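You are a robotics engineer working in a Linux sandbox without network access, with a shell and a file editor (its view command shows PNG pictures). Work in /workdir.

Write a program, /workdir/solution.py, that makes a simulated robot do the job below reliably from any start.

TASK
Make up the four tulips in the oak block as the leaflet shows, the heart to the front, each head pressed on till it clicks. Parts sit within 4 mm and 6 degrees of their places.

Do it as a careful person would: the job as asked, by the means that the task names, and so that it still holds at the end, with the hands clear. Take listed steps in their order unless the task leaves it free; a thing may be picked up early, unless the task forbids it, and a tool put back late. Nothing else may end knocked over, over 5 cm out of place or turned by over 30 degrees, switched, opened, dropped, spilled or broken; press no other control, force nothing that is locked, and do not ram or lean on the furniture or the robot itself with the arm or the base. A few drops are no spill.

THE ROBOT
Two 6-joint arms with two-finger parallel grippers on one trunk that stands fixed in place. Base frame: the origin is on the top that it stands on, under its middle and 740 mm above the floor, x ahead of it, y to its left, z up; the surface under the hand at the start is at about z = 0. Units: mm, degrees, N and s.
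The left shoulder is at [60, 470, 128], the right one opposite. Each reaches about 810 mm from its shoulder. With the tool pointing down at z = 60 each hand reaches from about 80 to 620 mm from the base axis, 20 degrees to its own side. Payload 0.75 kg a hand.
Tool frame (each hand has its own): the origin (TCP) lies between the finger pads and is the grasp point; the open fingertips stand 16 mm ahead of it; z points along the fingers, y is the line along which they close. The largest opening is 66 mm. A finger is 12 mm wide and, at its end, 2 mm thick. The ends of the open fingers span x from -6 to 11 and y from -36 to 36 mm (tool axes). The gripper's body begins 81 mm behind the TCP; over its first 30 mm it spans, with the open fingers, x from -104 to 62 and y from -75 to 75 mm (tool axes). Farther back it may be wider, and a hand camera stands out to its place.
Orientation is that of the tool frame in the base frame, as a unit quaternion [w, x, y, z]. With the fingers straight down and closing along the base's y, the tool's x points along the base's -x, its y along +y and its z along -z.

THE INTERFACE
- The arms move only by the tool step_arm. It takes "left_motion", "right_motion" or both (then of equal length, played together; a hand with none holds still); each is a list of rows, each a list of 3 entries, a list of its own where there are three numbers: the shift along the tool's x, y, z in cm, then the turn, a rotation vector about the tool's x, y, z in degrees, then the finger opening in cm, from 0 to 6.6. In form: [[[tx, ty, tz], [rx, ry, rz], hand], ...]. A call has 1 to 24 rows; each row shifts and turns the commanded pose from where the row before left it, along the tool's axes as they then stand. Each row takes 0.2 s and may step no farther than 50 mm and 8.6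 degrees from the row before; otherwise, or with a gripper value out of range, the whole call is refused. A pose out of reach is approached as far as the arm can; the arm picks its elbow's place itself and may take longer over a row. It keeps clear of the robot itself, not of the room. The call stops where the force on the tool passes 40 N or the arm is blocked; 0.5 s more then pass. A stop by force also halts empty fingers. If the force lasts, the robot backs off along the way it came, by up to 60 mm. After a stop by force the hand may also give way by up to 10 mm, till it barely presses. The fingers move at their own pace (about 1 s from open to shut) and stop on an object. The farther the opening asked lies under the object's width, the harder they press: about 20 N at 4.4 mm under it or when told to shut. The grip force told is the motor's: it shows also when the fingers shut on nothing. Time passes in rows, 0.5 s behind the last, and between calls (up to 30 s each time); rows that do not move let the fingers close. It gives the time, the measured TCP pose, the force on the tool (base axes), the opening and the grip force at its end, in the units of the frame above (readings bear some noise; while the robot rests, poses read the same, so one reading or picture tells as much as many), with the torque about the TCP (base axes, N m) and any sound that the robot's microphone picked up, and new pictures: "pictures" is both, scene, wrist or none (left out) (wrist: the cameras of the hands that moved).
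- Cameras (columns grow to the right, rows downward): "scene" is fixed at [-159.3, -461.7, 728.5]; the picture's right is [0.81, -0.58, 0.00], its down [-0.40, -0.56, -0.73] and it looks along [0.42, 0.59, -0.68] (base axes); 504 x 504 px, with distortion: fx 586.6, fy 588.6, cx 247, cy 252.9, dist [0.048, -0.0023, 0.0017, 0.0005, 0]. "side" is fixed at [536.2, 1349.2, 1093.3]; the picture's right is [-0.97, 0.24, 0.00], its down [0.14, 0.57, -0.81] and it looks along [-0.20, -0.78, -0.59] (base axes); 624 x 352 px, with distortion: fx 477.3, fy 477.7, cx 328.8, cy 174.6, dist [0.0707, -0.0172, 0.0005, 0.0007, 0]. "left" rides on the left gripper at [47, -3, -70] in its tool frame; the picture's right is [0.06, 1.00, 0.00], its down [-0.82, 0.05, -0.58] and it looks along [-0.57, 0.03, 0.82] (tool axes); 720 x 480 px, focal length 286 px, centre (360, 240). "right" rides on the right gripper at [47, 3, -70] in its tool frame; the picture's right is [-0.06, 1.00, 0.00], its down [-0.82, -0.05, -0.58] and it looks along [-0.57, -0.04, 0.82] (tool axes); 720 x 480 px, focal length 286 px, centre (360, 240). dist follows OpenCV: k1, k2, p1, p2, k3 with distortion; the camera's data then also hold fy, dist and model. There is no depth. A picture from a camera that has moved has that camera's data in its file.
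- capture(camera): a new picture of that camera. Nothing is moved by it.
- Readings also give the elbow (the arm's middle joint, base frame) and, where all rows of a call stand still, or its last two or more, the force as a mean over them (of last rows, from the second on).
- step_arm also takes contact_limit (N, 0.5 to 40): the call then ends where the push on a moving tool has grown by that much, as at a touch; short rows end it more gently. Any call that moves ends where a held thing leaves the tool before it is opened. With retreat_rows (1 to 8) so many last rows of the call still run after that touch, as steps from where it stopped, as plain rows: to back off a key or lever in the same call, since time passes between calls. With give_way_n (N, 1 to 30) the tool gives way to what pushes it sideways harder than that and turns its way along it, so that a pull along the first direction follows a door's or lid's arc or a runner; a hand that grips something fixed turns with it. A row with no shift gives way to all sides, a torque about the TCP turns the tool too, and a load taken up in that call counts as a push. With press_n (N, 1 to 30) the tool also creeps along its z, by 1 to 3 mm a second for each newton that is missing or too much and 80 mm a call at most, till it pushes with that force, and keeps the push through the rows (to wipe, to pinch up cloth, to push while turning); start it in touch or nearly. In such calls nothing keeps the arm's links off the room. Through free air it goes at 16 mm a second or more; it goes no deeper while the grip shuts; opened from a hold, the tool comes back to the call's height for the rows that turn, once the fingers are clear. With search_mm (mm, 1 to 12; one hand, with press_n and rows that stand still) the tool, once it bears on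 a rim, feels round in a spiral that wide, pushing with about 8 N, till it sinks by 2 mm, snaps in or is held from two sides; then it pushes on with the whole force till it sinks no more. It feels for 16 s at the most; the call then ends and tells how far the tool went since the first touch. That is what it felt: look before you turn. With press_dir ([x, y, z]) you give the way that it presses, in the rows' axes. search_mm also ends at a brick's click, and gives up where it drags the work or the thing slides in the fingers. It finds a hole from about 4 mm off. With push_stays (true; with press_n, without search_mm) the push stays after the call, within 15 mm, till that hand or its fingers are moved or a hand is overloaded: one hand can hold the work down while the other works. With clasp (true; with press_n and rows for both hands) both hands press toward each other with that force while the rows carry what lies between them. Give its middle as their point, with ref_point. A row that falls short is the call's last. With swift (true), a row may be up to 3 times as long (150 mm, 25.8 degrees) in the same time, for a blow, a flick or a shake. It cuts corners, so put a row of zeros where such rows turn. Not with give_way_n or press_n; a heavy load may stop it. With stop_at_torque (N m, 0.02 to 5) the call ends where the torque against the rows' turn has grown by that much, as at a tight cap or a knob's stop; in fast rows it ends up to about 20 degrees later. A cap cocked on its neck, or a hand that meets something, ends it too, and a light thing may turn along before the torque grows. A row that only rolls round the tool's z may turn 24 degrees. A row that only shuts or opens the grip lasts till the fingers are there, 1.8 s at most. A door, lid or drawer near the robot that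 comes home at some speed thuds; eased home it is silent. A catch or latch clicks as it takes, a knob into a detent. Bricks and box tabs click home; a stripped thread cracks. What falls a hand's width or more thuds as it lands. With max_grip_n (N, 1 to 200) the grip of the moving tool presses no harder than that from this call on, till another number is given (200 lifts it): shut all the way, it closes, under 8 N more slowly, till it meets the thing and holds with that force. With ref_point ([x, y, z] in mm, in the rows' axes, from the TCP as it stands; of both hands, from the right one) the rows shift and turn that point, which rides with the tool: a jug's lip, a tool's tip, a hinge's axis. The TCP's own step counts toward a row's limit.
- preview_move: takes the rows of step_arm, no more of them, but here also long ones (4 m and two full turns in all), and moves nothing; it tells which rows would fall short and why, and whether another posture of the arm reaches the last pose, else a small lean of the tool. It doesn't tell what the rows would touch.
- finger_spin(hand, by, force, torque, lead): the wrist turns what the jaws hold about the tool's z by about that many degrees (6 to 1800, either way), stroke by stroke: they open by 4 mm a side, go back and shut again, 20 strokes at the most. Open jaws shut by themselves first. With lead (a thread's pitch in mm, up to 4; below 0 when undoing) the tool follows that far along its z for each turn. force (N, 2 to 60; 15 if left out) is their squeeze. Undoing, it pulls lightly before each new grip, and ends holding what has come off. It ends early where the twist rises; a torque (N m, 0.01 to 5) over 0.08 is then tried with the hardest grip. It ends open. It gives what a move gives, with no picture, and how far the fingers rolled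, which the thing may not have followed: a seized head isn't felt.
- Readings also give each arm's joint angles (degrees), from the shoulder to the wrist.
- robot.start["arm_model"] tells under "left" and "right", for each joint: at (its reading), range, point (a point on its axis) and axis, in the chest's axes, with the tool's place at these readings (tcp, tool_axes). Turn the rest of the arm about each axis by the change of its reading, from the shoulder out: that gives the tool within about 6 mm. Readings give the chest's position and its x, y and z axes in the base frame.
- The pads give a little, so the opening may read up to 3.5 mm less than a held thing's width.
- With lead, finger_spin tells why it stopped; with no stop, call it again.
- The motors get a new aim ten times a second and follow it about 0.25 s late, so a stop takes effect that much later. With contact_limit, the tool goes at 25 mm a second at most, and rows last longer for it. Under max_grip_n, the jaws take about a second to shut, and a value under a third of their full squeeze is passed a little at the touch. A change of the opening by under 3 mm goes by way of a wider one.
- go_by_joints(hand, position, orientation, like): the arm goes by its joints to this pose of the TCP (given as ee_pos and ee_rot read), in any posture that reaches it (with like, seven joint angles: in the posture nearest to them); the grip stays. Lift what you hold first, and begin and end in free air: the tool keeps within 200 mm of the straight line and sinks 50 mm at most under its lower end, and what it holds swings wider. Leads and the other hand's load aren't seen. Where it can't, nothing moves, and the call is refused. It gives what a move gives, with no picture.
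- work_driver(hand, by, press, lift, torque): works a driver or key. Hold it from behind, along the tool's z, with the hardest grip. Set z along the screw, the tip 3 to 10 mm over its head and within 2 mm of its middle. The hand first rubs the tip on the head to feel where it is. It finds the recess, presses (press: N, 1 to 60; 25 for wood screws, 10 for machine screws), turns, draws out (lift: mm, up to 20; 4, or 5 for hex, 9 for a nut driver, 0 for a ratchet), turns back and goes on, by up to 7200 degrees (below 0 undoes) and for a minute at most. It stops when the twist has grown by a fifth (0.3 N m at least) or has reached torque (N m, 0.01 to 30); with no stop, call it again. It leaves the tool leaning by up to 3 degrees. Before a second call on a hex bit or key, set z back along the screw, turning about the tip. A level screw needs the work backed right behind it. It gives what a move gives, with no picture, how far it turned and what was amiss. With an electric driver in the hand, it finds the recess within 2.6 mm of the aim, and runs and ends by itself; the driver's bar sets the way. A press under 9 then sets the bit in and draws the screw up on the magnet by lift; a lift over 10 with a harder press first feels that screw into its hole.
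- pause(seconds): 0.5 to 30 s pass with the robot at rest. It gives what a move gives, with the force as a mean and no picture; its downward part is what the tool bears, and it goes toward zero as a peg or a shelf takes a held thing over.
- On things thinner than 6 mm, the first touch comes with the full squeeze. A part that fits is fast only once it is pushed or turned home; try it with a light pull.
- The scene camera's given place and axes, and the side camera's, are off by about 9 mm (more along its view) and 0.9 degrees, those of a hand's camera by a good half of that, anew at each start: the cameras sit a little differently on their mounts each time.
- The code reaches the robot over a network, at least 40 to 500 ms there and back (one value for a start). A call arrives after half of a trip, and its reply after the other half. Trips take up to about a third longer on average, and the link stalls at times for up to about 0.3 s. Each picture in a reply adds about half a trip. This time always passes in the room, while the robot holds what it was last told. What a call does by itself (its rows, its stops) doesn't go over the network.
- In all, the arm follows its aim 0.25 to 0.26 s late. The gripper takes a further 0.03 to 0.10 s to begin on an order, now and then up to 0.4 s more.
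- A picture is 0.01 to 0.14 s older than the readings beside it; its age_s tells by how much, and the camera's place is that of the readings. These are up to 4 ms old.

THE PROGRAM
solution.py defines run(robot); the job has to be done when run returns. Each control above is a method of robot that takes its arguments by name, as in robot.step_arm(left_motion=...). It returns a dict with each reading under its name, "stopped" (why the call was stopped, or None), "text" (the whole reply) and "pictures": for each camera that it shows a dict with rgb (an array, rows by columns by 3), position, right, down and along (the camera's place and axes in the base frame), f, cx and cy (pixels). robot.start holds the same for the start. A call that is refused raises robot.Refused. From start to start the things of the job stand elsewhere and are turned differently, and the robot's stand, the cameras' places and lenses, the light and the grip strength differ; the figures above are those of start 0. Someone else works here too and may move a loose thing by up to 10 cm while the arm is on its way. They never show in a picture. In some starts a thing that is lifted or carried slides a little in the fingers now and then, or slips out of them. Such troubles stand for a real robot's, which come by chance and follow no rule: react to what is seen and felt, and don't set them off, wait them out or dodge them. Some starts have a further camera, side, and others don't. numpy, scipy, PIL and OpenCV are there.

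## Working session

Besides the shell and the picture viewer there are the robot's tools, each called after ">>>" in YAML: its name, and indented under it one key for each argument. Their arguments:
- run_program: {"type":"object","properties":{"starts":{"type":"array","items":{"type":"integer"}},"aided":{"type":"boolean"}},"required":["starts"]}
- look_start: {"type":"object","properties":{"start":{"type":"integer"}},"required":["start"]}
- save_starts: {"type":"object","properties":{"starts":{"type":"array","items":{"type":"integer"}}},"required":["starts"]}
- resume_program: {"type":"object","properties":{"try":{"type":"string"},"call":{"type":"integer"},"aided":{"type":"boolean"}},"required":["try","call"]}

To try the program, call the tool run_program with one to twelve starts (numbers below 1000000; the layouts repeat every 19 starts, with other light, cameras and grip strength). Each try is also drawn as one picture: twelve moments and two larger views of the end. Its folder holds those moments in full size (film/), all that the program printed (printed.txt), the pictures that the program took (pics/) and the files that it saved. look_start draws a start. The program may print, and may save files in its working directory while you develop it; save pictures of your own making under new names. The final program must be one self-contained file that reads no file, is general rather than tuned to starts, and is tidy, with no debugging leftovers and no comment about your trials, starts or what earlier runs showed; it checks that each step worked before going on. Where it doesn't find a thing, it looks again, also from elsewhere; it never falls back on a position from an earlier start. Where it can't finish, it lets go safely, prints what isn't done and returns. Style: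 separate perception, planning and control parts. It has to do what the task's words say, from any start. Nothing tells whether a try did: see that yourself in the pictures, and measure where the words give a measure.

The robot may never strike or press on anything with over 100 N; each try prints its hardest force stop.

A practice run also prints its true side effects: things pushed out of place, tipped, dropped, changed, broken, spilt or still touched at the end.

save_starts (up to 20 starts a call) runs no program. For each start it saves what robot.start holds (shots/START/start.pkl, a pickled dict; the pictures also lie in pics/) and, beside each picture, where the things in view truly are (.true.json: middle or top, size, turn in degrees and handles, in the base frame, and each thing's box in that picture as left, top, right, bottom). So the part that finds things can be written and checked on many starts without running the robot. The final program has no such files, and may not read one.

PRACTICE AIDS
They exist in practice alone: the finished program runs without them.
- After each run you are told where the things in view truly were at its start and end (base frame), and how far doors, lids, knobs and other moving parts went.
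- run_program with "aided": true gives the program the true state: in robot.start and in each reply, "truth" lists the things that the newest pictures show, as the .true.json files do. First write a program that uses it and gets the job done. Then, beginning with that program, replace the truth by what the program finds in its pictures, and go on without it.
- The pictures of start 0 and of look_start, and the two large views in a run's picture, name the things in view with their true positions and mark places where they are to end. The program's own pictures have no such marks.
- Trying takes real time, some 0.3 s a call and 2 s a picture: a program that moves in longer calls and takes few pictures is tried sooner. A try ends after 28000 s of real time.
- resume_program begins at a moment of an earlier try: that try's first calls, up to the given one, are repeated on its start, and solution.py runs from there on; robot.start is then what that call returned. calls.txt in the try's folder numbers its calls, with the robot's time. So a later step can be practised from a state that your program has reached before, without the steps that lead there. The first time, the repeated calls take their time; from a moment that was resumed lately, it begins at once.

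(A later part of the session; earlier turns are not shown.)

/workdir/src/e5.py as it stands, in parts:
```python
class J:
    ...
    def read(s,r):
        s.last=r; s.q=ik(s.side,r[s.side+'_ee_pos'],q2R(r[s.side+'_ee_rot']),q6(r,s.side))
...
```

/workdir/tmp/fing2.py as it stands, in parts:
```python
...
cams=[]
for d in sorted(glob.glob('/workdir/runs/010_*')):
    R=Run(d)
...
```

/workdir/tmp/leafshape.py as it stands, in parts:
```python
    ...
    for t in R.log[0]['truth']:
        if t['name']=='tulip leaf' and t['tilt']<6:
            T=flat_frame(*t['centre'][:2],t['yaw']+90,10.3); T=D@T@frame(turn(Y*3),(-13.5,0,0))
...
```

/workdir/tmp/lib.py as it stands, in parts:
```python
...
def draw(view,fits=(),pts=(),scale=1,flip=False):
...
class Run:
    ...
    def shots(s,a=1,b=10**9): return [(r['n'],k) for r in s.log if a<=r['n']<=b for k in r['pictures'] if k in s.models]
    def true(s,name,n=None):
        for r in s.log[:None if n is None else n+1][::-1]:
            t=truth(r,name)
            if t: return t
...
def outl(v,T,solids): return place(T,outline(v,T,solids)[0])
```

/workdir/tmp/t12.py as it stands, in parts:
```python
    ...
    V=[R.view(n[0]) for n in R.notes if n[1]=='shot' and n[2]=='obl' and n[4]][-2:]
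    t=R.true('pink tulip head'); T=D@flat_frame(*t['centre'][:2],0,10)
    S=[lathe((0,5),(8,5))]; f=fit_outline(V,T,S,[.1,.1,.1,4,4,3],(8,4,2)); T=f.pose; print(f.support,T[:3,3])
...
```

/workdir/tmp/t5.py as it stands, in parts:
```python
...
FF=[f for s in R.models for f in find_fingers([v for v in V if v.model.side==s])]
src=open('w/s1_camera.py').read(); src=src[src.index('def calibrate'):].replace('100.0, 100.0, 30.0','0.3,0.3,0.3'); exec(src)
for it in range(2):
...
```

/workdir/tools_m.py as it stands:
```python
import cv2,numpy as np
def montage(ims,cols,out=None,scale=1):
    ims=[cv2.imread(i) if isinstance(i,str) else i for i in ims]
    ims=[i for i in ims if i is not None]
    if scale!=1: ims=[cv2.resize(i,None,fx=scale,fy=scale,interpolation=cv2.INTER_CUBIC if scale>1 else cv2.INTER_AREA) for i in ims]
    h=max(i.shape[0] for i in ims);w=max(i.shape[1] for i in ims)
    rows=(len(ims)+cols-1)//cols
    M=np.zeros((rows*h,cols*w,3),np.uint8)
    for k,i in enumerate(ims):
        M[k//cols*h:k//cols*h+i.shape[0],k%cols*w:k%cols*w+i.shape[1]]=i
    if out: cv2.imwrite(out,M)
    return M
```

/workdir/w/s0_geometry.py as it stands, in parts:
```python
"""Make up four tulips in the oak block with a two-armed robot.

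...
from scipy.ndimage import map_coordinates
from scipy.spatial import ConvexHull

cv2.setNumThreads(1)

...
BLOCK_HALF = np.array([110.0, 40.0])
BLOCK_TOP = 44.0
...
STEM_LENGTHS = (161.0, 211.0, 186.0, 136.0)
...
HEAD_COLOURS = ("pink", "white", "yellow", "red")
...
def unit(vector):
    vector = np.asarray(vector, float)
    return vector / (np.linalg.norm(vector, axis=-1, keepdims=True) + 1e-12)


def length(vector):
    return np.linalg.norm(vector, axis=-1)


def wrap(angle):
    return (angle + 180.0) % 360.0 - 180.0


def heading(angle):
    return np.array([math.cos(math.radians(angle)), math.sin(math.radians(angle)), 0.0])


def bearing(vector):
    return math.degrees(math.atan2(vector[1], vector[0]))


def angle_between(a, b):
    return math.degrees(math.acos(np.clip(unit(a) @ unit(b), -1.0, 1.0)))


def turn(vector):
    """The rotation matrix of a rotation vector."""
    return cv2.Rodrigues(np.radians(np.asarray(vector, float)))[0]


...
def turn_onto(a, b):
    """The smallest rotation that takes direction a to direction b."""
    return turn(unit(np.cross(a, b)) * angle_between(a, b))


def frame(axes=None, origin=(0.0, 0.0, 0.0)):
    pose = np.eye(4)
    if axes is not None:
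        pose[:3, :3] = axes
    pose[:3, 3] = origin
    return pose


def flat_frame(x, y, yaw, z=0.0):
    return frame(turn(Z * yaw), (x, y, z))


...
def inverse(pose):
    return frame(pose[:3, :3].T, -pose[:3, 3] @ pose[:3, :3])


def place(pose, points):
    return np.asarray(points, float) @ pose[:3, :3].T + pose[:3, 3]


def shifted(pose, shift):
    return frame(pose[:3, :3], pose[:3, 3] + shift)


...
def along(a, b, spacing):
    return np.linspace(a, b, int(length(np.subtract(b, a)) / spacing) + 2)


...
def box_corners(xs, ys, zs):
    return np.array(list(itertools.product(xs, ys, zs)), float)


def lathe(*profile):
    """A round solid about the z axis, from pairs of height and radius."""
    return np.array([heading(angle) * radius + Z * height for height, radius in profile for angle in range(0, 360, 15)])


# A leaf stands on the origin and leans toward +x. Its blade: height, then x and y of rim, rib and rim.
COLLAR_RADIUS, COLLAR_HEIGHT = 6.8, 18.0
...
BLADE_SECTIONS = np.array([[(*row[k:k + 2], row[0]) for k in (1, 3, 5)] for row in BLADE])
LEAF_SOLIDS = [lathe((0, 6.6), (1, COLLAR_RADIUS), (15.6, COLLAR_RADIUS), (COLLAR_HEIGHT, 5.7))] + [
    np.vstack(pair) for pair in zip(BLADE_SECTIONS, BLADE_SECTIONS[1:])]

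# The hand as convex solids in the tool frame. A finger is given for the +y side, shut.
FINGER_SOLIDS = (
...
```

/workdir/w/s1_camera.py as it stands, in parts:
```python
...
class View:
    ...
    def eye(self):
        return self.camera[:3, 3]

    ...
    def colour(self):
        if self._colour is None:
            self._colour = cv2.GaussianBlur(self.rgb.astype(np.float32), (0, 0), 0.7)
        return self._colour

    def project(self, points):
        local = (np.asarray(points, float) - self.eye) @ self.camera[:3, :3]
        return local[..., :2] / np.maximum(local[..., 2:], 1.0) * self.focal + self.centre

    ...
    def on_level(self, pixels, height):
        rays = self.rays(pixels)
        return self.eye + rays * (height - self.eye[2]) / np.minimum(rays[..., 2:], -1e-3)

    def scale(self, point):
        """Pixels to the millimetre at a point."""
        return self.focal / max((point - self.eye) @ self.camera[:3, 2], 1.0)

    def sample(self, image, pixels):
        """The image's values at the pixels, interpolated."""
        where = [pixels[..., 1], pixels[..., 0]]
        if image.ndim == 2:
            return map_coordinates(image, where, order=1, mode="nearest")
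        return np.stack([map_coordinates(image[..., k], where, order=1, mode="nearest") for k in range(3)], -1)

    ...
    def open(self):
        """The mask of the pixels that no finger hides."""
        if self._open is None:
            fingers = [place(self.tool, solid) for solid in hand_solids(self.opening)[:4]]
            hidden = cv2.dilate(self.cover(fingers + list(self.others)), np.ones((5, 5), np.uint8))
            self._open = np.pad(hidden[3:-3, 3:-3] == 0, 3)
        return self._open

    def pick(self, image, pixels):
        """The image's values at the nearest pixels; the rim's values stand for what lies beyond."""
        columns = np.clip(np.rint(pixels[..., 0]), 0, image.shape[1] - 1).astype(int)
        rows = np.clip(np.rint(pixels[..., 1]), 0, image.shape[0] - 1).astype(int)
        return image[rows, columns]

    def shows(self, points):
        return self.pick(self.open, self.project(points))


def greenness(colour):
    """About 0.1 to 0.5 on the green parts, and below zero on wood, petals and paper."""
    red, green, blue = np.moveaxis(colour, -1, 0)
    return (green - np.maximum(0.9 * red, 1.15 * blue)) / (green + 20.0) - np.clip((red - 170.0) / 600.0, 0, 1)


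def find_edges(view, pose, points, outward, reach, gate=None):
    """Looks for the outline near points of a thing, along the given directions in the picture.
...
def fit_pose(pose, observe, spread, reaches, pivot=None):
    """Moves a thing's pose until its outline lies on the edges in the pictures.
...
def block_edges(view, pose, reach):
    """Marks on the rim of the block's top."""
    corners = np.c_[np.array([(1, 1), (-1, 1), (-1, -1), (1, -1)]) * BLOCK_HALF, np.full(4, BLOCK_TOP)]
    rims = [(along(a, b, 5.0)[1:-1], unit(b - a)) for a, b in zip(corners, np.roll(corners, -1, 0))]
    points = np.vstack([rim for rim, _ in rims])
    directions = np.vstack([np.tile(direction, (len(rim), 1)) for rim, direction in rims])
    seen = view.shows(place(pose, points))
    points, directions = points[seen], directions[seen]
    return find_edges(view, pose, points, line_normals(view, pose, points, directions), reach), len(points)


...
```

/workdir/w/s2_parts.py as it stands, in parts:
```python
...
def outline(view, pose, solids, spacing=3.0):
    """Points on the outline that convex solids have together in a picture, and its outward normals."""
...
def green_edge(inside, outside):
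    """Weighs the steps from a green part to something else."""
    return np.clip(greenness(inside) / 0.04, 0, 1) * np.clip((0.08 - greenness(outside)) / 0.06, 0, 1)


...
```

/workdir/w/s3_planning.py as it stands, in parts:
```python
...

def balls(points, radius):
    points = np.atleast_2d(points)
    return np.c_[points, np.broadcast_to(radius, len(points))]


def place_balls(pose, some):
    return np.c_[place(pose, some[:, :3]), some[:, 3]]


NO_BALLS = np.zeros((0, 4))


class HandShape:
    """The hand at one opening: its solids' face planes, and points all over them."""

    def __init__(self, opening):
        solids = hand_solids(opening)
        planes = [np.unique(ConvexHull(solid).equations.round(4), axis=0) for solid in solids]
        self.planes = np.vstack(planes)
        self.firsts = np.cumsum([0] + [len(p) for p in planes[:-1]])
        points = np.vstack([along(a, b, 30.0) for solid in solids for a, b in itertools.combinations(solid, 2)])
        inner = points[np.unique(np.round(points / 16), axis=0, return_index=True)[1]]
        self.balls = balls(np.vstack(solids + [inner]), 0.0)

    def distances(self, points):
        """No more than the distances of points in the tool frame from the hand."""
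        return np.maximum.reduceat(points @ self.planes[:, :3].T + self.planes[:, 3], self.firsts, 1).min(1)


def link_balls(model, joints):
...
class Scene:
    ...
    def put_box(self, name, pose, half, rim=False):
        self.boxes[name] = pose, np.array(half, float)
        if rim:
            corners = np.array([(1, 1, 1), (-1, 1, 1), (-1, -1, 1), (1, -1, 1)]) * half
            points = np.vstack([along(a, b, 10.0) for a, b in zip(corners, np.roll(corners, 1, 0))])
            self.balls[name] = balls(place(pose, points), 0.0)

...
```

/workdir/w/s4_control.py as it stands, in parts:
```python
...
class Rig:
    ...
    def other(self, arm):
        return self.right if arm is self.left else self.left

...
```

View /workdir/tmp/a.png

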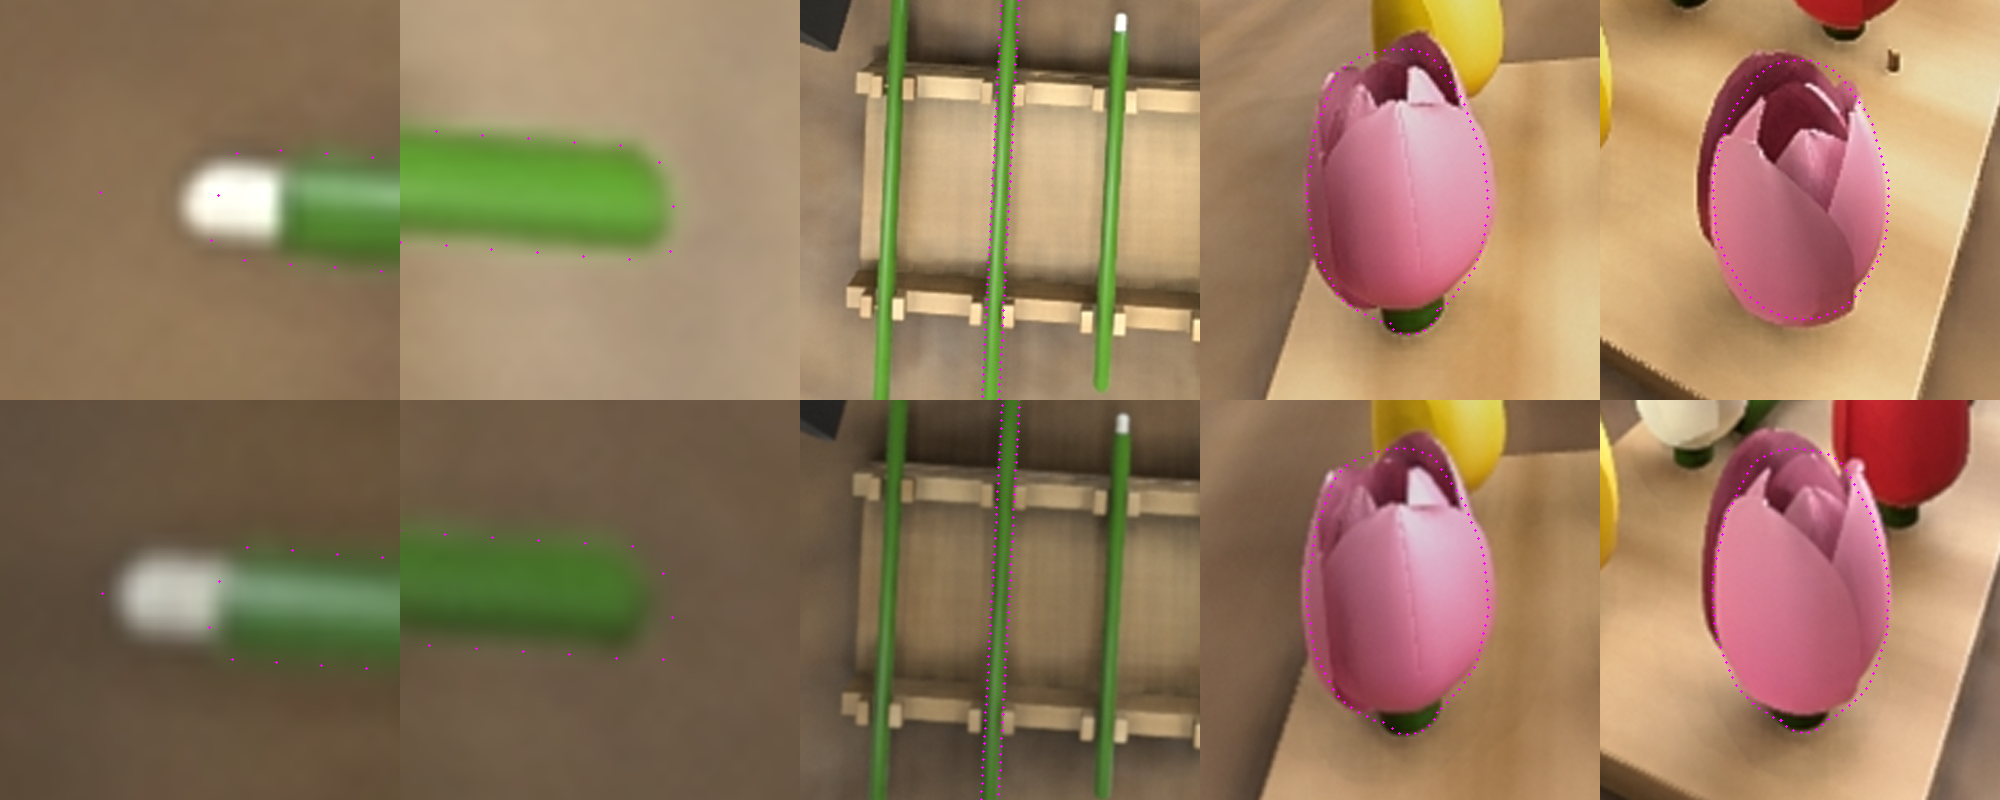

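```bash
cd /workdir; cat > tmp/t13.py <<'E'
exec(open('tmp/lib.py').read())
names={}
for st in range(19):
    T={}
    for f in glob.glob(f'shots/{st}/pics/*.true.json')+glob.glob(f'shots/{st}/*.true.json'):
        d=json.load(open(f)); d=d if isinstance(d,list) else d.get('things',d)
        for t in d: T[(t['name'],tuple(t.get('centre',t.get('top',[0]))))]=t
    b=[t for t in T.values() if t['name']=='peg board']; o=[]
    for t in T.values():
        if not any(k in t['name'] for k in('tulip','stem','oak','peg board')):
            c=t.get('centre'); 
            if c and -100<c[0]<750 and abs(c[1])<750 and c[2]>-5: o.append((t['name'][-10:],[int(x) for x in c],[int(x) for x in t['size']],int(t['yaw'])))
    if st in(0,6,7,8,12,15): print(st,b and (b[0]['centre'],b[0]['yaw']),o)
E
python3 tmp/t13.py
```

```text
0 ([311.0, -183.0, 13.0], -68.0) [('leaflet', [548, 169, 133], [420, 193, 265], -90), ('nk t-shirt', [265, -420, 30], [163, 178, 20], -89)]
6 ([232.0, -211.0, 13.0], -83.0) [('leaflet', [613, 68, 133], [420, 193, 265], -94)]
7 ([427.0, -65.0, 13.0], -106.0) [('nk t-shirt', [315, -320, 30], [163, 178, 20], -89)]
8 ([354.0, -266.0, 13.0], -110.0) [('leaflet', [591, 87, 133], [420, 193, 265], -86)]
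12 ([267.0, -283.0, 13.0], -71.0) [('leaflet', [561, 67, 133], [420, 193, 265], -87)]
15 ([219.0, -173.0, 13.0], -72.0) [('leaflet', [564, 87, 133], [420, 193, 265], -88)]
```

```bash
cd /workdir; python3 - <<'E'
s=open('w/s0_geometry.py').read()
s=s.replace('''from scipy.spatial import ConvexHull
''','''from scipy.spatial import ConvexHull
from scipy.spatial.transform import Rotation
''')
s=s.replace('''# A leaf stands on''','''def balls(points, radius):
    points = np.atleast_2d(points)
    return np.c_[points, np.broadcast_to(radius, len(points))]


def place_balls(pose, some):
    return np.c_[place(pose, some[:, :3]), some[:, 3]]


def rectangle(half_x, half_y, height=0.0):
    return np.array([(x * half_x, y * half_y, height) for x, y in ((1, 1), (-1, 1), (-1, -1), (1, -1))], float)


def rim_of(corners, spacing):
    """Points along the sides of a polygon, and the direction of the side at each."""
    sides = [(along(a, b, spacing)[1:-1], unit(b - a)) for a, b in zip(corners, np.roll(corners, -1, 0))]
    return (np.vstack([points for points, _ in sides]),
            np.vstack([np.tile(direction, (len(points), 1)) for points, direction in sides]))


NO_BALLS = np.zeros((0, 4))

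# The peg board and the stems' rest, with x along the rows of pegs and along the stems.
BOARD_HALF, BOARD_TOP, PEG_TOP = (125.0, 62.0), 10.0, 26.0
REST_HALF, REST_PLATE, REST_RAILS, REST_TOP = (45.0, 75.0), 6.0, 40.0, 23.0
# The leaflet leans back from its foot, toward +x.
LEAFLET_HALF, LEAFLET_HEIGHT, LEAFLET_DEPTH, LEAFLET_LEAN = 210.0, 297.0, 193.0, 27.0

# A leaf stands on''')
s=s.replace('''# The hand as convex solids''','''STEM_RADIUS, PIN_LENGTH = 3.0, 6.0
HEAD_RADIUS, SOCKET_RADIUS, SOCKET_HEIGHT = 17.0, 5.5, 7.0


class Part:
    """A loose part. Its frame has the origin in the middle of its foot and z along its axis.

    solids make up its outline, probes are balls that touch that outline from within, and bulk is
    balls that hold all of it. Its pose is None while nobody knows where it is.
    """

    def __init__(self, name, colour, solids, probes, bulk):
        self.name, self.colour, self.solids, self.probes, self.bulk = name, colour, solids, probes, bulk
        self.pose = None


class Stem(Part):
    def __init__(self, size):
        self.size, self.shoulder = size, size - PIN_LENGTH
        solid = lathe((0, 2.4), (0.8, STEM_RADIUS), (self.shoulder, STEM_RADIUS))
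        super().__init__(f"{size:.0f} mm stem", "green", [solid],
                         balls(along(Z * 3, Z * (self.shoulder - 3), 9), STEM_RADIUS),
                         balls(along(Z * 2, Z * (size - 2), 5), 3.5))


class Leaf(Part):
    def __init__(self, number):
        collar = balls([Z * 6.5, Z * 11.5], COLLAR_RADIUS)
        rims = BLADE_SECTIONS[2:, ::2].reshape(-1, 3)
        blade = np.vstack([BLADE_SECTIONS[1:], (BLADE_SECTIONS[1:-1] + BLADE_SECTIONS[2:]) / 2]).reshape(-1, 3)
        super().__init__(f"leaf {number}", "green", LEAF_SOLIDS, np.vstack([collar] * 3 + [balls(rims, 0.0)]),
                         np.vstack([collar + (0, 0, 0, 0.7), balls(blade, 1.5)]))


class Head(Part):
    def __init__(self, colour):
        socket = lathe((0, SOCKET_RADIUS), (SOCKET_HEIGHT, SOCKET_RADIUS))
        bulb = lathe((6, 6), (8, 11), (14, 15), (23, HEAD_RADIUS), (34, HEAD_RADIUS), (46, 14.5), (56, 10))
        probes = np.array([(0, 0, 4, 4), (0, 0, 22, 16), (0, 0, 29, HEAD_RADIUS), (0, 0, 43, 13.5)], float)
        super().__init__(f"{colour} head", colour, [socket, bulb], probes, probes + (0, 0, 0, 1.5))


# The hand as convex solids''')
open('w/s0_geometry.py','w').write(s)
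s=open('w/s3_planning.py').read()
a=s.index('def balls'); b=s.index('class HandShape'); s=s[:a]+s[b:]
s=s.replace('''            corners = np.array([(1, 1, 1), (-1, 1, 1), (-1, -1, 1), (1, -1, 1)]) * half
            points = np.vstack([along(a, b, 10.0) for a, b in zip(corners, np.roll(corners, 1, 0))])
            self.balls[name] = balls(place(pose, points), 0.0)''','''            corners = rectangle(*half)
            self.balls[name] = balls(place(pose, np.vstack([corners, rim_of(corners, 10.0)[0]])), 0.0)''')
open('w/s3_planning.py','w').write(s)
s=open('w/s1_camera.py').read()
a=s.index('    corners = np.c_[np.array([(1, 1), (-1, 1)'); b=s.index('    seen = view.shows(place(pose, points))')
s=s[:a]+'    points, directions = rim_of(rectangle(*BLOCK_HALF, BLOCK_TOP), 5.0)\n'+s[b:]
open('w/s1_camera.py','w').write(s)
E
cat >> w/s2_parts.py <<'E'


def has_colour(name, colour):
    """Which of these pixel values have the colour of a part or of paper."""
    red, green, blue = np.moveaxis(colour + 6.0, -1, 0)
    reddish = (green < 0.48 * red) & (blue < 0.52 * red) & (blue > 0.72 * green)
    if name == "green":
        return greenness(colour) > 0.03
    if name == "red":
        return reddish
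    if name == "pink":
        return (blue - green > 0.02 * red) & (green < 0.93 * red) & (red > 60) & ~reddish
    if name == "yellow":
        return (blue < 0.45 * green + np.maximum(green - 215.0, 0.0) * 1.5) & (green > 0.66 * red) & (green < 1.03 * red)
    return (blue > 0.78 * green) & (np.abs(red - green) < 0.11 * red) & (blue < green + 14) & (green > 95)


def part_mask(view, name):
    """The pixels of parts of one colour, with a head's green socket and without glints and bores."""
    mask = has_colour(name, view.colour)
    if name != "green":
        near = cv2.dilate(mask.astype(np.uint8), np.ones((15, 15), np.uint8)) > 0
        mask |= has_colour("green", view.colour) & near
    mask = cv2.morphologyEx(mask.astype(np.uint8), cv2.MORPH_CLOSE, np.ones((2, 2) if name == "green" else (5, 5), np.uint8))
    _, labels, stats, _ = cv2.connectedComponentsWithStats(1 - mask, connectivity=4)
    small = stats[:, cv2.CC_STAT_AREA] < (150 if name == "green" else 1500)
    return (mask > 0) | small[labels]


class Silhouettes:
    """Several pictures' masks of one colour, as maps of the distance to their outlines."""

    def __init__(self, views, name):
        self.views, self.maps = views, []
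        for view in views:
            mask = part_mask(view, name)
            outside, inside = (cv2.distanceTransform(some.astype(np.uint8), cv2.DIST_L2, 5)
                               for some in (~mask, mask | ~view.open))
            self.maps.append(np.where(view.open, np.where(mask, 0.5 - inside, outside - 0.5), np.nan))

    def excess(self, centres, radii):
        """For each picture, how far balls stand out of the mask; nan where they are hidden."""
        for view, distances in zip(self.views, self.maps):
            depths = (centres - view.eye) @ view.camera[:3, 2]
            yield view.pick(distances, view.project(centres)) * np.where(depths > 20, depths, np.nan) / view.focal + radii

    def costs(self, poses, probes):
        """How badly a part at each of these poses would fill the masks; about 0.4 if it is there."""
        centres = np.einsum("nij,kj->nki", poses[:, :3, :3], probes[:, :3]) + poses[:, None, :3, 3]
        total, count = 2.0 * 0.4, 0.4
        for excess in self.excess(centres, probes[:, 3]):
            seen = np.isfinite(excess)
            total = total + np.where(seen, np.clip(excess, 0, 5) + 0.4 * np.clip(-excess, 0, 3), 0.0)
            count = count + seen
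        return (total / count).mean(1)

    def seeds(self, radius, heights, count):
        """Places where a ball of this radius fits into the masks."""
        points = []
        for view, distances in zip(self.views, self.maps):
            inside = np.nan_to_num(-distances).astype(np.float32)
            ridge = (inside >= cv2.dilate(inside, np.ones((5, 5), np.uint8)) - 0.3) & (inside > 0.4 * radius)
            pixels = np.argwhere(ridge)[::max(1, ridge.sum() // 400), ::-1]
            points += [view.on_level(pixels, height) for height in heights]
        points = np.vstack(points)
        points = points[(np.abs(points[:, :2] - (330, 0)) < (380, 650)).all(1)]
        poses = np.tile(np.eye(4), (len(points), 1, 1))
        poses[:, :3, 3] = points
        costs = self.costs(poses, balls((0, 0, 0), radius))
        return points[spread_out(points, costs, 0.6 * radius, count, 0.25 * radius + 0.5)]

    def improve(self, pose, probes, spread, pivot=None):
        """A random search round a pose; returns the best pose and its cost."""
        random = np.random.default_rng(0)
        pivot = shifted(pose, pose[:3, :3] @ probes[0, :3]) if pivot is None else pivot
        spread = np.array(spread, float)
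        changes = np.zeros((1, 6))
        for shrink in (1.0, 0.6, 0.35, 0.2, 0.1):
            changes = np.vstack([changes, changes[random.integers(len(changes), size=700)]
                                 + random.normal(size=(700, 6)) * spread * shrink])
            poses = pivot @ screws(changes) @ inverse(pivot) @ pose
            costs = self.costs(poses, probes) + 0.01 * ((changes / spread) ** 2).sum(1)
            order = np.argsort(costs)
            changes = changes[order[:10]]
        return poses[order[0]], costs[order[0]]


def screws(sixes):
    poses = np.tile(np.eye(4), (len(sixes), 1, 1))
    poses[:, :3, :3] = Rotation.from_rotvec(sixes[:, :3], degrees=True).as_matrix()
    poses[:, :3, 3] = sixes[:, 3:]
    return poses


def spread_out(points, costs, spacing, count, limit):
    """The numbers of the cheapest points that lie apart from each other."""
    order, chosen = np.argsort(costs), []
    order = order[costs[order] < limit]
    while len(order) and len(chosen) < count:
        chosen.append(order[0])
        order = order[length(points[order] - points[order[0]]) > spacing]
    return np.array(chosen, int)


def attitudes(tilts, spacing, spins):
    """Axes that lean by each of these tilts to all sides, with each of these spins."""
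    return np.array([turn(np.cross(Z, heading(side)) * tilt) @ turn(Z * spin) for tilt in tilts for spin in spins
                     for side in np.linspace(0, 360, int(360 * math.sin(math.radians(tilt)) / spacing) + 2)[1:]])


def fit_part(views, part, pose, spread, reaches=(5, 3, 2), pivot=None):
    """Fits a part's outline to the edges in the pictures."""

    def petal_edge(inside, outside):
        return np.maximum(green_edge(inside, outside), has_colour(part.colour, inside) & ~has_colour(part.colour, outside))

    def observe(pose, reach):
        marks, sought = [], 0
        for view in views:
            points, normals = outline(view, pose, part.solids)
            sought += len(points)
            if len(points) and part.colour == "green":
                marks.append(find_edges(view, pose, points, normals, reach, green_edge))
            elif len(points):
                # Petals are uneven, so their marks count for less than the socket's.
                some = find_edges(view, pose, points, normals, reach + 1.5 * view.scale(pose[:3, 3]), petal_edge)
                weights = np.where(length(some.points[:, :2]) < SOCKET_RADIUS + 0.1, 1.0, 0.4 / view.scale(pose[:3, 3]))
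                marks.append(some._replace(normals=some.normals * weights[:, None]))
        return marks, sought

    return fit_pose(pose, observe, spread, reaches, pivot)


def search_parts(views, part, anchor, heights, axes, count):
    """Looks for parts of one shape anywhere on the table; returns the good fits, the best first.

    anchor is the probe that is looked for first, at these heights; axes are the attitudes tried.
    """
    silhouettes = Silhouettes(views, part.colour)
    seeds = silhouettes.seeds(anchor[3], heights, 25 * count)
    poses = np.tile(np.eye(4), (len(seeds), len(axes), 1, 1))
    poses[..., :3, :3] = axes
    poses[..., :3, 3] = seeds[:, None] - axes @ anchor[:3]
    poses = poses.reshape(-1, 4, 4)
    for probes, keep in ((part.probes[-3:-2], 40000), (part.probes[::3], 4000), (part.probes, 4000)):
        costs = silhouettes.costs(poses, probes)
        order = np.argsort(costs)[:keep]
        poses, costs = poses[order], costs[order]
    signature = part.probes[[0, -1, -2, -3], :3]
    keys = np.array([place(pose, signature).ravel() for pose in poses])
    pivot = frame(origin=anchor[:3])
    rough = [silhouettes.improve(poses[k], part.probes, [5, 5, 14, 2, 2, 2], poses[k] @ pivot)
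             for k in spread_out(keys, costs, 14.0, 8 * count, 2.2)]
    rough = [(pose, cost) for pose, cost in rough if place(pose, part.bulk[:, :3])[:, 2].min() > -7]
    keys = np.array([place(pose, signature).ravel() for pose, _ in rough])
    fits = [fit_part(views, part, rough[k][0], [3, 3, 6, 2, 2, 2], pivot=rough[k][0] @ pivot)
            for k in spread_out(keys, np.array([cost for _, cost in rough]), 6.0, 3 * count, 1.6)]
    found = []
    for fit in sorted(fits, key=lambda fit: -fit.support):
        bulk = place(fit.pose, part.bulk[:, :3])
        apart = all(np.median(length(bulk[:, None] - place(other.pose, part.bulk[:, :3])).min(1)) > 5 for other in found)
        if fit.support > 0.4 and apart and sum(len(marks.points) > 12 for marks in fit.marks) >= 2:
            found.append(fit)
    return found[:count]


def find_leaves(views, count):
    leaf = Leaf(0)
    axes = attitudes((0, 60, 70, 80, 90, 100, 110), 9, range(0, 360, 24))
    return search_parts(views, leaf, np.array([0, 0, 9, COLLAR_RADIUS]), np.arange(5.0, 34.0, 2.0), axes, count)


def find_head(views, head):
    fits = search_parts(views, head, head.probes[2], np.arange(16.0, 46.0, 2.5), attitudes((0, 75, 90), 10, [0]), 2)
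    return fits[0] if fits else None


def trace_stem(view, pose):
    """Where the green begins and ends along a line's z axis, and how white it is beyond each end."""
    stations = np.arange(-260.0, 260.0, 0.5)
    points = place(pose, stations[:, None] * Z)
    colours, seen = view.sample(view.colour, view.project(points)), view.shows(points)
    green = cv2.medianBlur((has_colour("green", colours) & seen).astype(np.uint8)[None], 9)[0]
    green = cv2.morphologyEx(green[None], cv2.MORPH_CLOSE, np.ones((1, 41), np.uint8))[0]
    middle = len(stations) // 2
    first, last = middle - np.argmin(green[middle::-1]), middle + np.argmin(green[middle:])
    if first < 20 or last > len(stations) - 20 or not (seen[first - 12:first].all() and seen[last:last + 12].all()):
        return None
    whiteness = [colours[k + 2:k + 9, 2].mean() for k in (first - 10, last)]
    return stations[first], stations[last], whiteness


def find_stems(views, stems):
    """The poses of those of these stems that lie in the pictures."""
    found, silhouettes = {}, Silhouettes(views, "green")
    for view in views:
        _, labels, stats, _ = cv2.connectedComponentsWithStats((part_mask(view, "green") & view.open).astype(np.uint8))
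        for label in np.flatnonzero(stats[1:, 2:4].max(1) > 50) + 1:
            points = view.on_level(np.argwhere(labels == label)[:, ::-1], 14.0)
            middle = points.mean(0)
            _, sizes, (direction, _, _) = np.linalg.svd(points - middle, full_matrices=False)
            size = np.ptp(points @ direction)
            if not 90 < size < 260 or sizes[1] > 0.07 * sizes[0] or any(
                    length(place(inverse(fit.pose), middle)[:2]) < 15 for fit in found.values()):
                continue
            piece, line = Stem(0.8 * size), frame(turn_onto(Z, direction), middle)
            back = frame(origin=-Z * piece.shoulder / 2)
            sight = unit(middle - view.eye)
            guesses = np.array([shifted(line, sight * depth) @ back for depth in range(-40, 25)])
            guess = guesses[silhouettes.costs(guesses, piece.probes).argmin()]
            guess, _ = silhouettes.improve(guess, piece.probes, [3, 3, 0.01, 2, 2, 0.01], guess @ inverse(back))
            line = fit_part(views, piece, guess, [2, 2, 0.01, 2, 2, 0.01], pivot=guess @ inverse(back)).pose @ inverse(back)
            traces = [trace for trace in (trace_stem(other, line) for other in views) if trace]
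            if not traces:
                continue
            first, last, (white_first, white_last) = (np.median(some, 0) for some in zip(*traces))
            stem = min(stems, key=lambda stem: abs(stem.shoulder - (last - first)))
            if abs(stem.shoulder - (last - first)) < 8 and abs(white_first - white_last) > 12:
                pose = line @ frame(turn(X * (0 if white_last > white_first else 180)), Z * (first + last) / 2)
                pose = pose @ frame(origin=-Z * stem.shoulder / 2)
                fit = fit_part(views, stem, pose, [1, 1, 0.01, 1, 1, 2], (3, 2))
                if fit.support > 0.5:
                    found[stem] = fit
    return found


def find_flat(views, likeness, corners, guess, spans):
    """Finds the polygon on the table that is more like a thing just inside its rim than just outside."""
    images = [np.where(view.open, likeness(view.colour), np.nan).astype(np.float32) for view in views]
    points, directions = rim_of(corners, 28.0)
    inward = np.cross(unit(np.cross(corners[1] - corners[0], corners[2] - corners[1])), directions)
    spans = np.array(spans, float)
    for band in (12.0, 5.0, 2.0):
        steps = np.array([band, band, math.degrees(band / length(corners[0] - corners[2]) * 2)])
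        grid = box_corners(*(np.arange(-span, span + 0.1, step) for span, step in zip(spans, steps)))
        poses = guess @ screws(np.c_[np.zeros((len(grid), 2)), grid[:, [2, 0, 1]], np.zeros(len(grid))])
        inner, outer = (np.einsum("nij,kj->nki", poses[:, :3, :3], points + inward * side) + poses[:, None, :3, 3]
                        for side in (band, -band))
        total, count = 0.0, 1.0
        for view, image in zip(views, images):
            contrast = view.pick(image, view.project(inner)) - view.pick(image, view.project(outer))
            total, count = total + np.clip(np.nan_to_num(contrast), -1, 1), count + np.isfinite(contrast)
        scores = (total / count).mean(1)
        guess, spans = poses[scores.argmax()], steps * 1.6
    return guess, scores.max()


def find_board(views, guess):
    return find_flat(views, lambda colour: 3.0 * np.log(colour[..., 0] + 20.0), rectangle(*BOARD_HALF, BOARD_TOP),
                     guess, (60, 60, 45))


def find_leaflet(views):
    sheet = place(frame(turn(Y * (LEAFLET_LEAN - 90.0))), rectangle(LEAFLET_HEIGHT / 2, LEAFLET_HALF) + X * LEAFLET_HEIGHT / 2)
    return find_flat(views, lambda colour: has_colour("white", colour), sheet, flat_frame(490, 80, 0), (100, 220, 12))
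E
cat > tmp/t14.py <<'E'
exec(open('tmp/lib.py').read())
what=sys.argv[1]; ims=[]
for d in sorted(glob.glob('/workdir/runs/010_*'))+['/workdir/runs/009_start1']:
    if len(sys.argv)>2 and d.split('start')[-1] not in sys.argv[2].split(','): continue
    R=Run(d); tb=R.true('oak block'); D=R.block@inverse(flat_frame(*tb['centre'][:2],tb['yaw'])); t0=time.time(); out=[]
    sh=lambda *tags:[R.view(n[0]) for n in R.notes if n[1]=='shot' and n[2] in tags and n[4]]
    if what=='stems':
        V=sh('rest'); S=[Stem(l) for l in STEM_LENGTHS]; F=find_stems(V,S)
        for s,nm in zip(S,('short','longest','long','shortest')):
            t=R.true(nm+' stem'); f=F.get(s)
            out.append(f and (place(inverse(D),place(f.pose,Z*s.size/2))-t['centre']).round().tolist()+[round(wrap(bearing(f.pose[:3,2])-t['yaw']-90)),round(f.support,1)])
    if what=='leaves':
        V=sh('top','obl')[:5]; F=find_leaves(V,4); T=[t for t in R.log[0]['truth'] if t['name']=='tulip leaf']
        for f in F:
            c=place(inverse(D)@f.pose,(11.5,-1,41)); t=min(T,key=lambda t:length(c-t['centre'])); out.append([round(length(c-t['centre'])),round(angle_between(f.pose[:3,2],Z)),t['tilt'],round(f.support,2)])
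        ims.append(draw(V[0],pts=[outl(V[0],f.pose,LEAF_SOLIDS) for f in F],flip=True)[250:,160:660])
    if what=='heads':
        V=sh('top','obl'); V=V[:1]+V[-3:]
        for c in HEAD_COLOURS:
            f=find_head(V,Head(c)); t=R.true(c+' tulip head'); out.append(f and (place(inverse(D)@f.pose,Z*29)-t['centre']).round().tolist()+[round(angle_between(f.pose[:3,2],Z)),round(f.support,1)])
    if what=='flat':
        t=R.true('peg board'); T,sc=find_board(sh('top','obl')[:5],flat_frame(t['centre'][0]+25,t['centre'][1]-20,0)); out.append(((inverse(D)@T)[:2,3]-t['centre'][:2]).round().tolist()+[round(bearing(T[:3,0])-t['yaw']-90),round(sc,2)])
        t=R.true('leaflet'); T,sc=find_leaflet([R.view(*k) for k in R.shots(1,R.ncal)][::2]+sh('overL','leaflet','overR')); out.append(t and (place(inverse(D)@T,X*96.5)[:2]-t['centre'][:2]).round().tolist()+[round(bearing(T[:3,0])-t['yaw']-90),round(sc,2)])
    print(d[-7:],'%.1fs'%(time.time()-t0),str(out).replace('np.float64','').replace('np.float32','').replace('.0,',','))
if ims: montage(ims,4,'tmp/a.png',1)
E
python3 tmp/t14.py stems; python3 tmp/t14.py flat
```

```text
_start0 0.3s [None, [-3, 0, -3, 0, 0.9], [-2, 1, -6, 0, 0.9], [-1, 0, -1, 0, 0.8]]
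start10 0.3s [None, None, None, None]
start11 0.3s [None, None, [26, -125, -25, 0, 0.8], [-0, 0, -0, 0, 0.9]]
start12 0.3s [None, [-1, -0, 9, 0, 0.8], [-0, -2, 6, 0, 0.9], [1, 2, 13, 0, 0.8]]
_start2 0.2s [None, None, [-0, -1, 5, 1, 0.9], None]
_start3 0.4s [[-0, 0, -3, 1, 0.9], None, None, [-1, 2, 18, 1, 0.9]]
_start4 0.2s [None, [2, -1, 7, -1, 0.8], [2, -0, -2, -1, 0.9], [3, 2, 15, -1, 0.7]]
_start5 0.2s [None, [4, 2, -1, 2, 0.9], [2, 1, 0, 2, 0.8], [1, 1, 8, 1, 0.9]]
_start6 0.2s [[3, -0, 0, -1, 0.9], [4, -0, 3, 1, 0.9], [0, -2, 4, 1, 0.9], [1, 1, 12, 0, 0.8]]
_start7 0.3s [[-1, 2, 9, 1, 0.8], None, [-4, -1, 7, 0, 0.7], None]
_start8 0.3s [None, None, [-1, -2, 8, 0, 0.9], None]
_start9 0.3s [None, None, [-1, -1, 5, 0, 0.8], None]
_start1 0.3s [None, None, [-7, -1, 13, -1, 0.8], [-7, 3, 16, -1, 0.8]]
_start0 0.9s [[4, -0, 1, (0.51)], [0, 3, 0, (0.25)]]
start10 1.0s [[-1, -1, 0, (0.57)], [0, 0, -1, (0.33)]]
start11 0.9s [[-2, -0, -1, (0.42)], [3, -2, 1, (0.13)]]
start12 0.9s [[1, 1, 0, (0.55)], [1, 1, 0, (0.24)]]
_start2 0.9s [[-1, -0, 0, (0.58)], [3, -2, 1, (0.2)]]
_start3 0.8s [[-0, -1, 1, (0.53)], [2, 1, 0, (0.22)]]
_start4 0.8s [[-0, 2, -1, (0.51)], [4, 1, -1, (0.22)]]
_start5 0.9s [[-5, -1, 2, (0.36)], [3, 1, 1, (0.26)]]
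_start6 0.9s [[1, 1, 1, (0.52)], [4, -1, 2, (0.33)]]
_start7 0.9s [[1, -1, 0, (0.53)], [3, -0, 0, (0.29)]]
_start8 0.9s [[85, 25, 45, (0.14)], [1, 3, 0, (0.25)]]
_start9 0.9s [[1, -1, -1, (0.54)], [2, 1, 0, (0.26)]]
_start1 1.1s [[-0, -1, -1, (0.47)], [1, -0, -1, (0.22)]]
```

```bash
cd /workdir; (python3 tmp/t14.py heads > tmp/h.txt 2>&1 &); python3 tmp/t14.py leaves; sleep 5; cat tmp/h.txt
```

```text
_start0 1.8s [[3, 3, 3, 0.92], [3, 3, 3, 0.89], [4, 3, 3, 0.82], [4, 77, 78, 0.78]]
start10 1.8s [[2, 103, 103, 0.85], [1, 3, 3, 0.83], [2, 75, 77, 0.8], [1, 3, 3, 0.79]]
start11 1.6s [[2, 3, 3, 0.87], [2, 3, 3, 0.86], [1, 3, 3, 0.82], [1, 3, 3, 0.79]]
start12 1.6s [[2, 3, 3, 0.85], [460, 85, 3, 0.66]]
_start2 1.8s [[1, 3, 3, 0.94], [2, 76, 76, 0.9], [1, 3, 3, 0.9], [2, 3, 3, 0.85]]
_start3 1.6s [[487, 113, 81, 0.67], [420, 101, 81, 0.6]]
_start4 1.7s [[4, 74, 74, 0.78], [3, 3, 3, 0.76], [4, 3, 3, 0.73], [4, 80, 81, 0.64]]
_start5 1.7s [[4, 3, 3, 0.84], [4, 3, 3, 0.83], [4, 3, 3, 0.82], [3, 66, 67, 0.82]]
_start6 1.7s [[2, 3, 3, 0.87], [2, 3, 3, 0.81], [1, 77, 78, 0.76], [507, 95, 78, 0.65]]
_start7 1.7s [[3, 2, 3, 0.84], [3, 4, 3, 0.74], [3, 3, 3, 0.69], [386, 106, 3, 0.68]]
_start8 1.7s [[4, 82, 83, 0.79], [428, 112, 3, 0.64]]
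_start9 1.7s [[2, 80, 81, 0.88], [2, 3, 3, 0.87], [471, 88, 3, 0.69], [451, 91, 3, 0.63]]
_start1 1.7s [[1, 3, 3, 0.86], [1, 74, 73, 0.81], [1, 3, 3, 0.79], [491, 97, 3, 0.73]]
_start0 0.7s [[3, 0, 2, 4, 0.8], None, [3, -0, 1, 3, 0.9], [3, 0, 1, 1, 0.9]]
start10 0.8s [[-1, 1, 3, 4, 0.8], [213, 196, -25, 82, 0.5], [-1, 0, 1, 2, 0.9], [-1, -0, -0, 1, 0.9]]
start11 0.7s [None, [-189, 99, -29, 75, 0.6], None, None]
start12 0.8s [None, None, [-0, 0, -1, 6, 0.9], [1, 0, 1, 2, 0.9]]
_start2 0.8s [[0, -0, 2, 3, 0.8], None, [-1, 0, 1, 3, 0.9], [-1, -1, -0, 2, 0.9]]
_start3 0.8s [None, [-219, 86, -26, 91, 0.5], [0, -0, 0, 2, 0.9], [1, -0, 0, 2, 0.9]]
_start4 0.8s [[-2, -0, 2, 12, 0.8], None, [-1, 0, 2, 5, 0.9], [-2, -0, 2, 1, 0.9]]
_start5 0.7s [None, None, None, [-4, 0, 0, 3, 0.9]]
_start6 0.8s [[-0, 0, 3, 4, 0.9], None, [0, 0, 1, 2, 0.9], [-0, 0, 1, 1, 0.9]]
_start7 0.9s [[54, -192, -17, 106, 0.4], None, None, [1, -1, 2, 3, 0.9]]
_start8 0.8s [None, None, None, None]
_start9 0.6s [None, None, [2, -1, 0, 4, 0.8], [1, -1, 1, 1, 0.8]]
_start1 0.9s [[-1, -1, -0, 3, 0.8], None, [-0, 1, -0, 2, 0.9], [0, -1, -1, 1, 0.9]]
```

```bash
cd /workdir; python3 - <<'E'
s=open('w/s2_parts.py').read()
a=s.index('        total, count = 2.0 * 0.4, 0.4'); b=s.index('    def seeds')
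s=s[:a]+'''        costs = [np.where(np.isnan(excess), 1.3, np.clip(excess, 0, 4) + 0.4 * np.clip(-excess, 0, 5))
                 for excess in self.excess(centres, probes[:, 3])]
        return np.mean(costs, (0, 2))

'''+s[b:]
s=s.replace("count, 0.25 * radius + 0.5)]","count, 2.5)]")
s=s.replace("np.array([cost for _, cost in rough]), 6.0, 3 * count, 1.6)]","np.array([cost for _, cost in rough]), 6.0, 3 * count, 2.0)]")
s=s.replace("sum(len(marks.points) > 12 for marks in fit.marks) >= 2","sum(len(marks.points) > 12 for marks in fit.marks) >= max(2, len(views) / 2)")
s=s.replace('''            sight = unit(middle - view.eye)
            guesses = np.array([shifted(line, sight * depth) @ back for depth in range(-40, 25)])
            guess = guesses[silhouettes.costs(guesses, piece.probes).argmin()]
            guess, _ = silhouettes.improve(guess, piece.probes, [3, 3, 0.01, 2, 2, 0.01], guess @ inverse(back))
            line = fit_part(views, piece, guess, [2, 2, 0.01, 2, 2, 0.01], pivot=guess @ inverse(back)).pose @ inverse(back)
''','''            heights = np.arange(3.0, 50.0, 2.0)
            guesses = np.array([frame(line[:3, :3], view.on_level(view.project(middle), z)) @ back for z in heights])
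            guess = guesses[(silhouettes.costs(guesses, piece.probes) - 0.3 * np.isin(heights, (3, 21))).argmin()]
            guess, _ = silhouettes.improve(guess, piece.probes, [1, 1, 0.01, 1, 1, 0.01], guess @ inverse(back))
            line = fit_part(views, piece, guess, [0.3, 0.3, 0.01, 0.4, 0.4, 0.01], pivot=guess @ inverse(back)).pose @ inverse(back)
''').replace("[1, 1, 0.01, 1, 1, 2], (3, 2))","[0.1, 0.1, 0.01, 0.3, 0.3, 2], (3, 2))")
open('w/s2_parts.py','w').write(s)
E
sed -i "s/V=sh('rest'); S=/V=sh('rest','overL'); S=/" tmp/t14.py
(python3 tmp/t14.py heads > tmp/h.txt 2>&1; python3 tmp/t14.py stems >> tmp/h.txt 2>&1 ) & python3 tmp/t14.py leaves; wait; cat tmp/h.txt
```

```text
_start0 1.7s [[3, 3, 3, 0.92], [4, 3, 3, 0.89], [4, 77, 78, 0.78]]
start10 1.7s [[2, 103, 103, 0.84], [1, 3, 3, 0.84], [2, 75, 77, 0.81], [1, 3, 3, 0.79]]
start11 1.7s [[2, 3, 3, 0.87], [2, 3, 3, 0.86], [1, 3, 3, 0.82], [1, 3, 3, 0.79]]
start12 1.7s [[2, 3, 3, 0.85]]
_start2 1.8s [[1, 3, 3, 0.94], [2, 76, 76, 0.91], [1, 3, 3, 0.9], [2, 3, 3, 0.85]]
_start3 1.6s [[2, 3, 3, 0.82]]
_start4 1.8s [[4, 74, 74, 0.78], [3, 3, 3, 0.76], [4, 3, 3, 0.73], [4, 80, 81, 0.63]]
_start5 1.8s [[4, 3, 3, 0.84], [4, 3, 3, 0.83], [4, 3, 3, 0.82], [3, 66, 67, 0.82]]
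_start6 1.8s [[2, 3, 3, 0.87], [2, 3, 3, 0.85], [2, 3, 3, 0.8], [2, 77, 78, 0.76]]
_start7 1.7s [[3, 2, 3, 0.85], [3, 3, 3, 0.76], [3, 4, 3, 0.74], [3, 3, 3, 0.68]]
_start8 1.7s [[4, 82, 83, 0.79], [4, 85, 85, 0.79], [5, 79, 79, 0.72]]
_start9 1.7s [[2, 80, 81, 0.88]]
_start1 1.7s [[1, 3, 3, 0.86], [1, 3, 3, 0.83], [1, 74, 73, 0.81], [1, 3, 3, 0.78]]
_start0 0.9s [None, [190, 255, -23, 98, 0.5], [3, -0, 1, 4, 0.9], [3, 0, 1, 1, 0.9]]
start10 0.8s [[-1, -0, 1, 3, 0.8], [213, 198, -25, 90, 0.5], [-1, 0, 1, 1, 0.9], [-1, -0, -0, 1, 0.9]]
start11 0.6s [None, [-189, 99, -29, 74, 0.6], None, None]
start12 0.8s [None, [-189, 257, -27, 69, 0.5], [0, 0, -0, 6, 0.9], [1, 0, 1, 2, 0.9]]
_start2 0.9s [[0, -0, 2, 2, 0.8], None, [-1, 0, 1, 3, 0.9], [-1, -1, -0, 1, 0.9]]
_start3 0.9s [None, [-214, 86, -25, 74, 0.5], [0, -0, 0, 2, 0.9], [1, -0, 0, 1, 0.9]]
_start4 0.9s [[-2, 0, 2, 2, 0.9], [230, 137, -23, 87, 0.5], [-1, 0, 2, 6, 0.8], [-2, -0, 2, 1, 0.9]]
_start5 0.9s [None, None, None, [-4, 0, 1, 3, 0.9]]
_start6 0.8s [[-0, 0, 3, 4, 0.9], None, [0, 0, 1, 2, 0.9], [-0, 0, 1, 1, 0.9]]
_start7 0.9s [[55, -190, -26, 90, 0.4], None, None, [1, -1, 2, 3, 0.9]]
_start8 0.8s [None, None, None, [3, 1, 3, 8, 0.8]]
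_start9 0.6s [None, None, [2, -1, 0, 5, 0.9], [1, -1, 1, 1, 0.9]]
_start1 0.8s [[0, -1, 2, 3, 0.8], None, [-0, 1, -0, 2, 0.9], [0, -1, -1, 2, 0.8]]
_start0 0.3s [[-2, 1, 2, 0, 0.8], [-4, 0, 2, 0, 0.8], [-5, -0, 7, 0, 0.8], [-2, 1, 3, 0, 0.8]]
start10 0.3s [[-2, -0, -1, 0, 0.9], [-2, -0, -1, 0, 0.8], [-2, -0, -0, 0, 0.9], [-1, -0, -0, 0, 0.8]]
start11 0.4s [[-0, -0, -2, 0, 0.9], [-1, 1, 1, 0, 0.9], [-0, 0, -1, 0, 0.8], [-2, -2, -17, 0, 0.9]]
start12 0.3s [None, [-1, 0, 2, 0, 0.8], [-1, -1, 2, 0, 0.9], [-1, 0, 1, 0, 0.9]]
_start2 0.4s [[1, -0, -2, 0, 0.8], [-0, -0, 10, 0, 0.7], [0, -0, 1, 0, 0.9], [0, 1, 5, 0, 0.7]]
_start3 0.5s [[-2, 1, 2, 1, 0.9], None, [-4, 0, 2, 1, 0.7], [-3, 1, 3, 1, 0.9]]
_start4 0.3s [[2, 2, 2, -2, 0.8], [-0, 0, 7, -1, 0.8], [-1, -2, 12, -1, 0.7], [2, 1, 6, -2, 0.8]]
_start5 0.5s [[-1, 2, 7, 2, 0.9], [2, 1, -0, 2, 0.9], [1, 1, 0, 2, 0.8], [1, 1, 1, 2, 0.9]]
_start6 0.4s [[0, -1, 0, 1, 0.9], [1, -0, -1, 1, 0.9], [2, 0, -4, 1, 0.8], [2, -0, -1, 1, 0.9]]
_start7 0.5s [[-3, 2, 5, 0, 0.9], None, None, [-4, 0, 8, 0, 0.8]]
_start8 0.3s [None, [-1, -0, -1, 0, 0.9], [-1, -0, -1, 0, 0.9], [-0, -0, -2, 0, 0.8]]
_start9 0.4s [[-1, 2, 2, 0, 0.8], None, [-1, -0, 1, 0, 0.8], [-0, 0, 1, 0, 0.8]]
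_start1 0.3s [[-7, 1, -0, -1, 0.9], [-6, 2, 1, -1, 0.8], [-7, 2, 1, -1, 0.8], [-6, 1, 0, -1, 0.9]]
```

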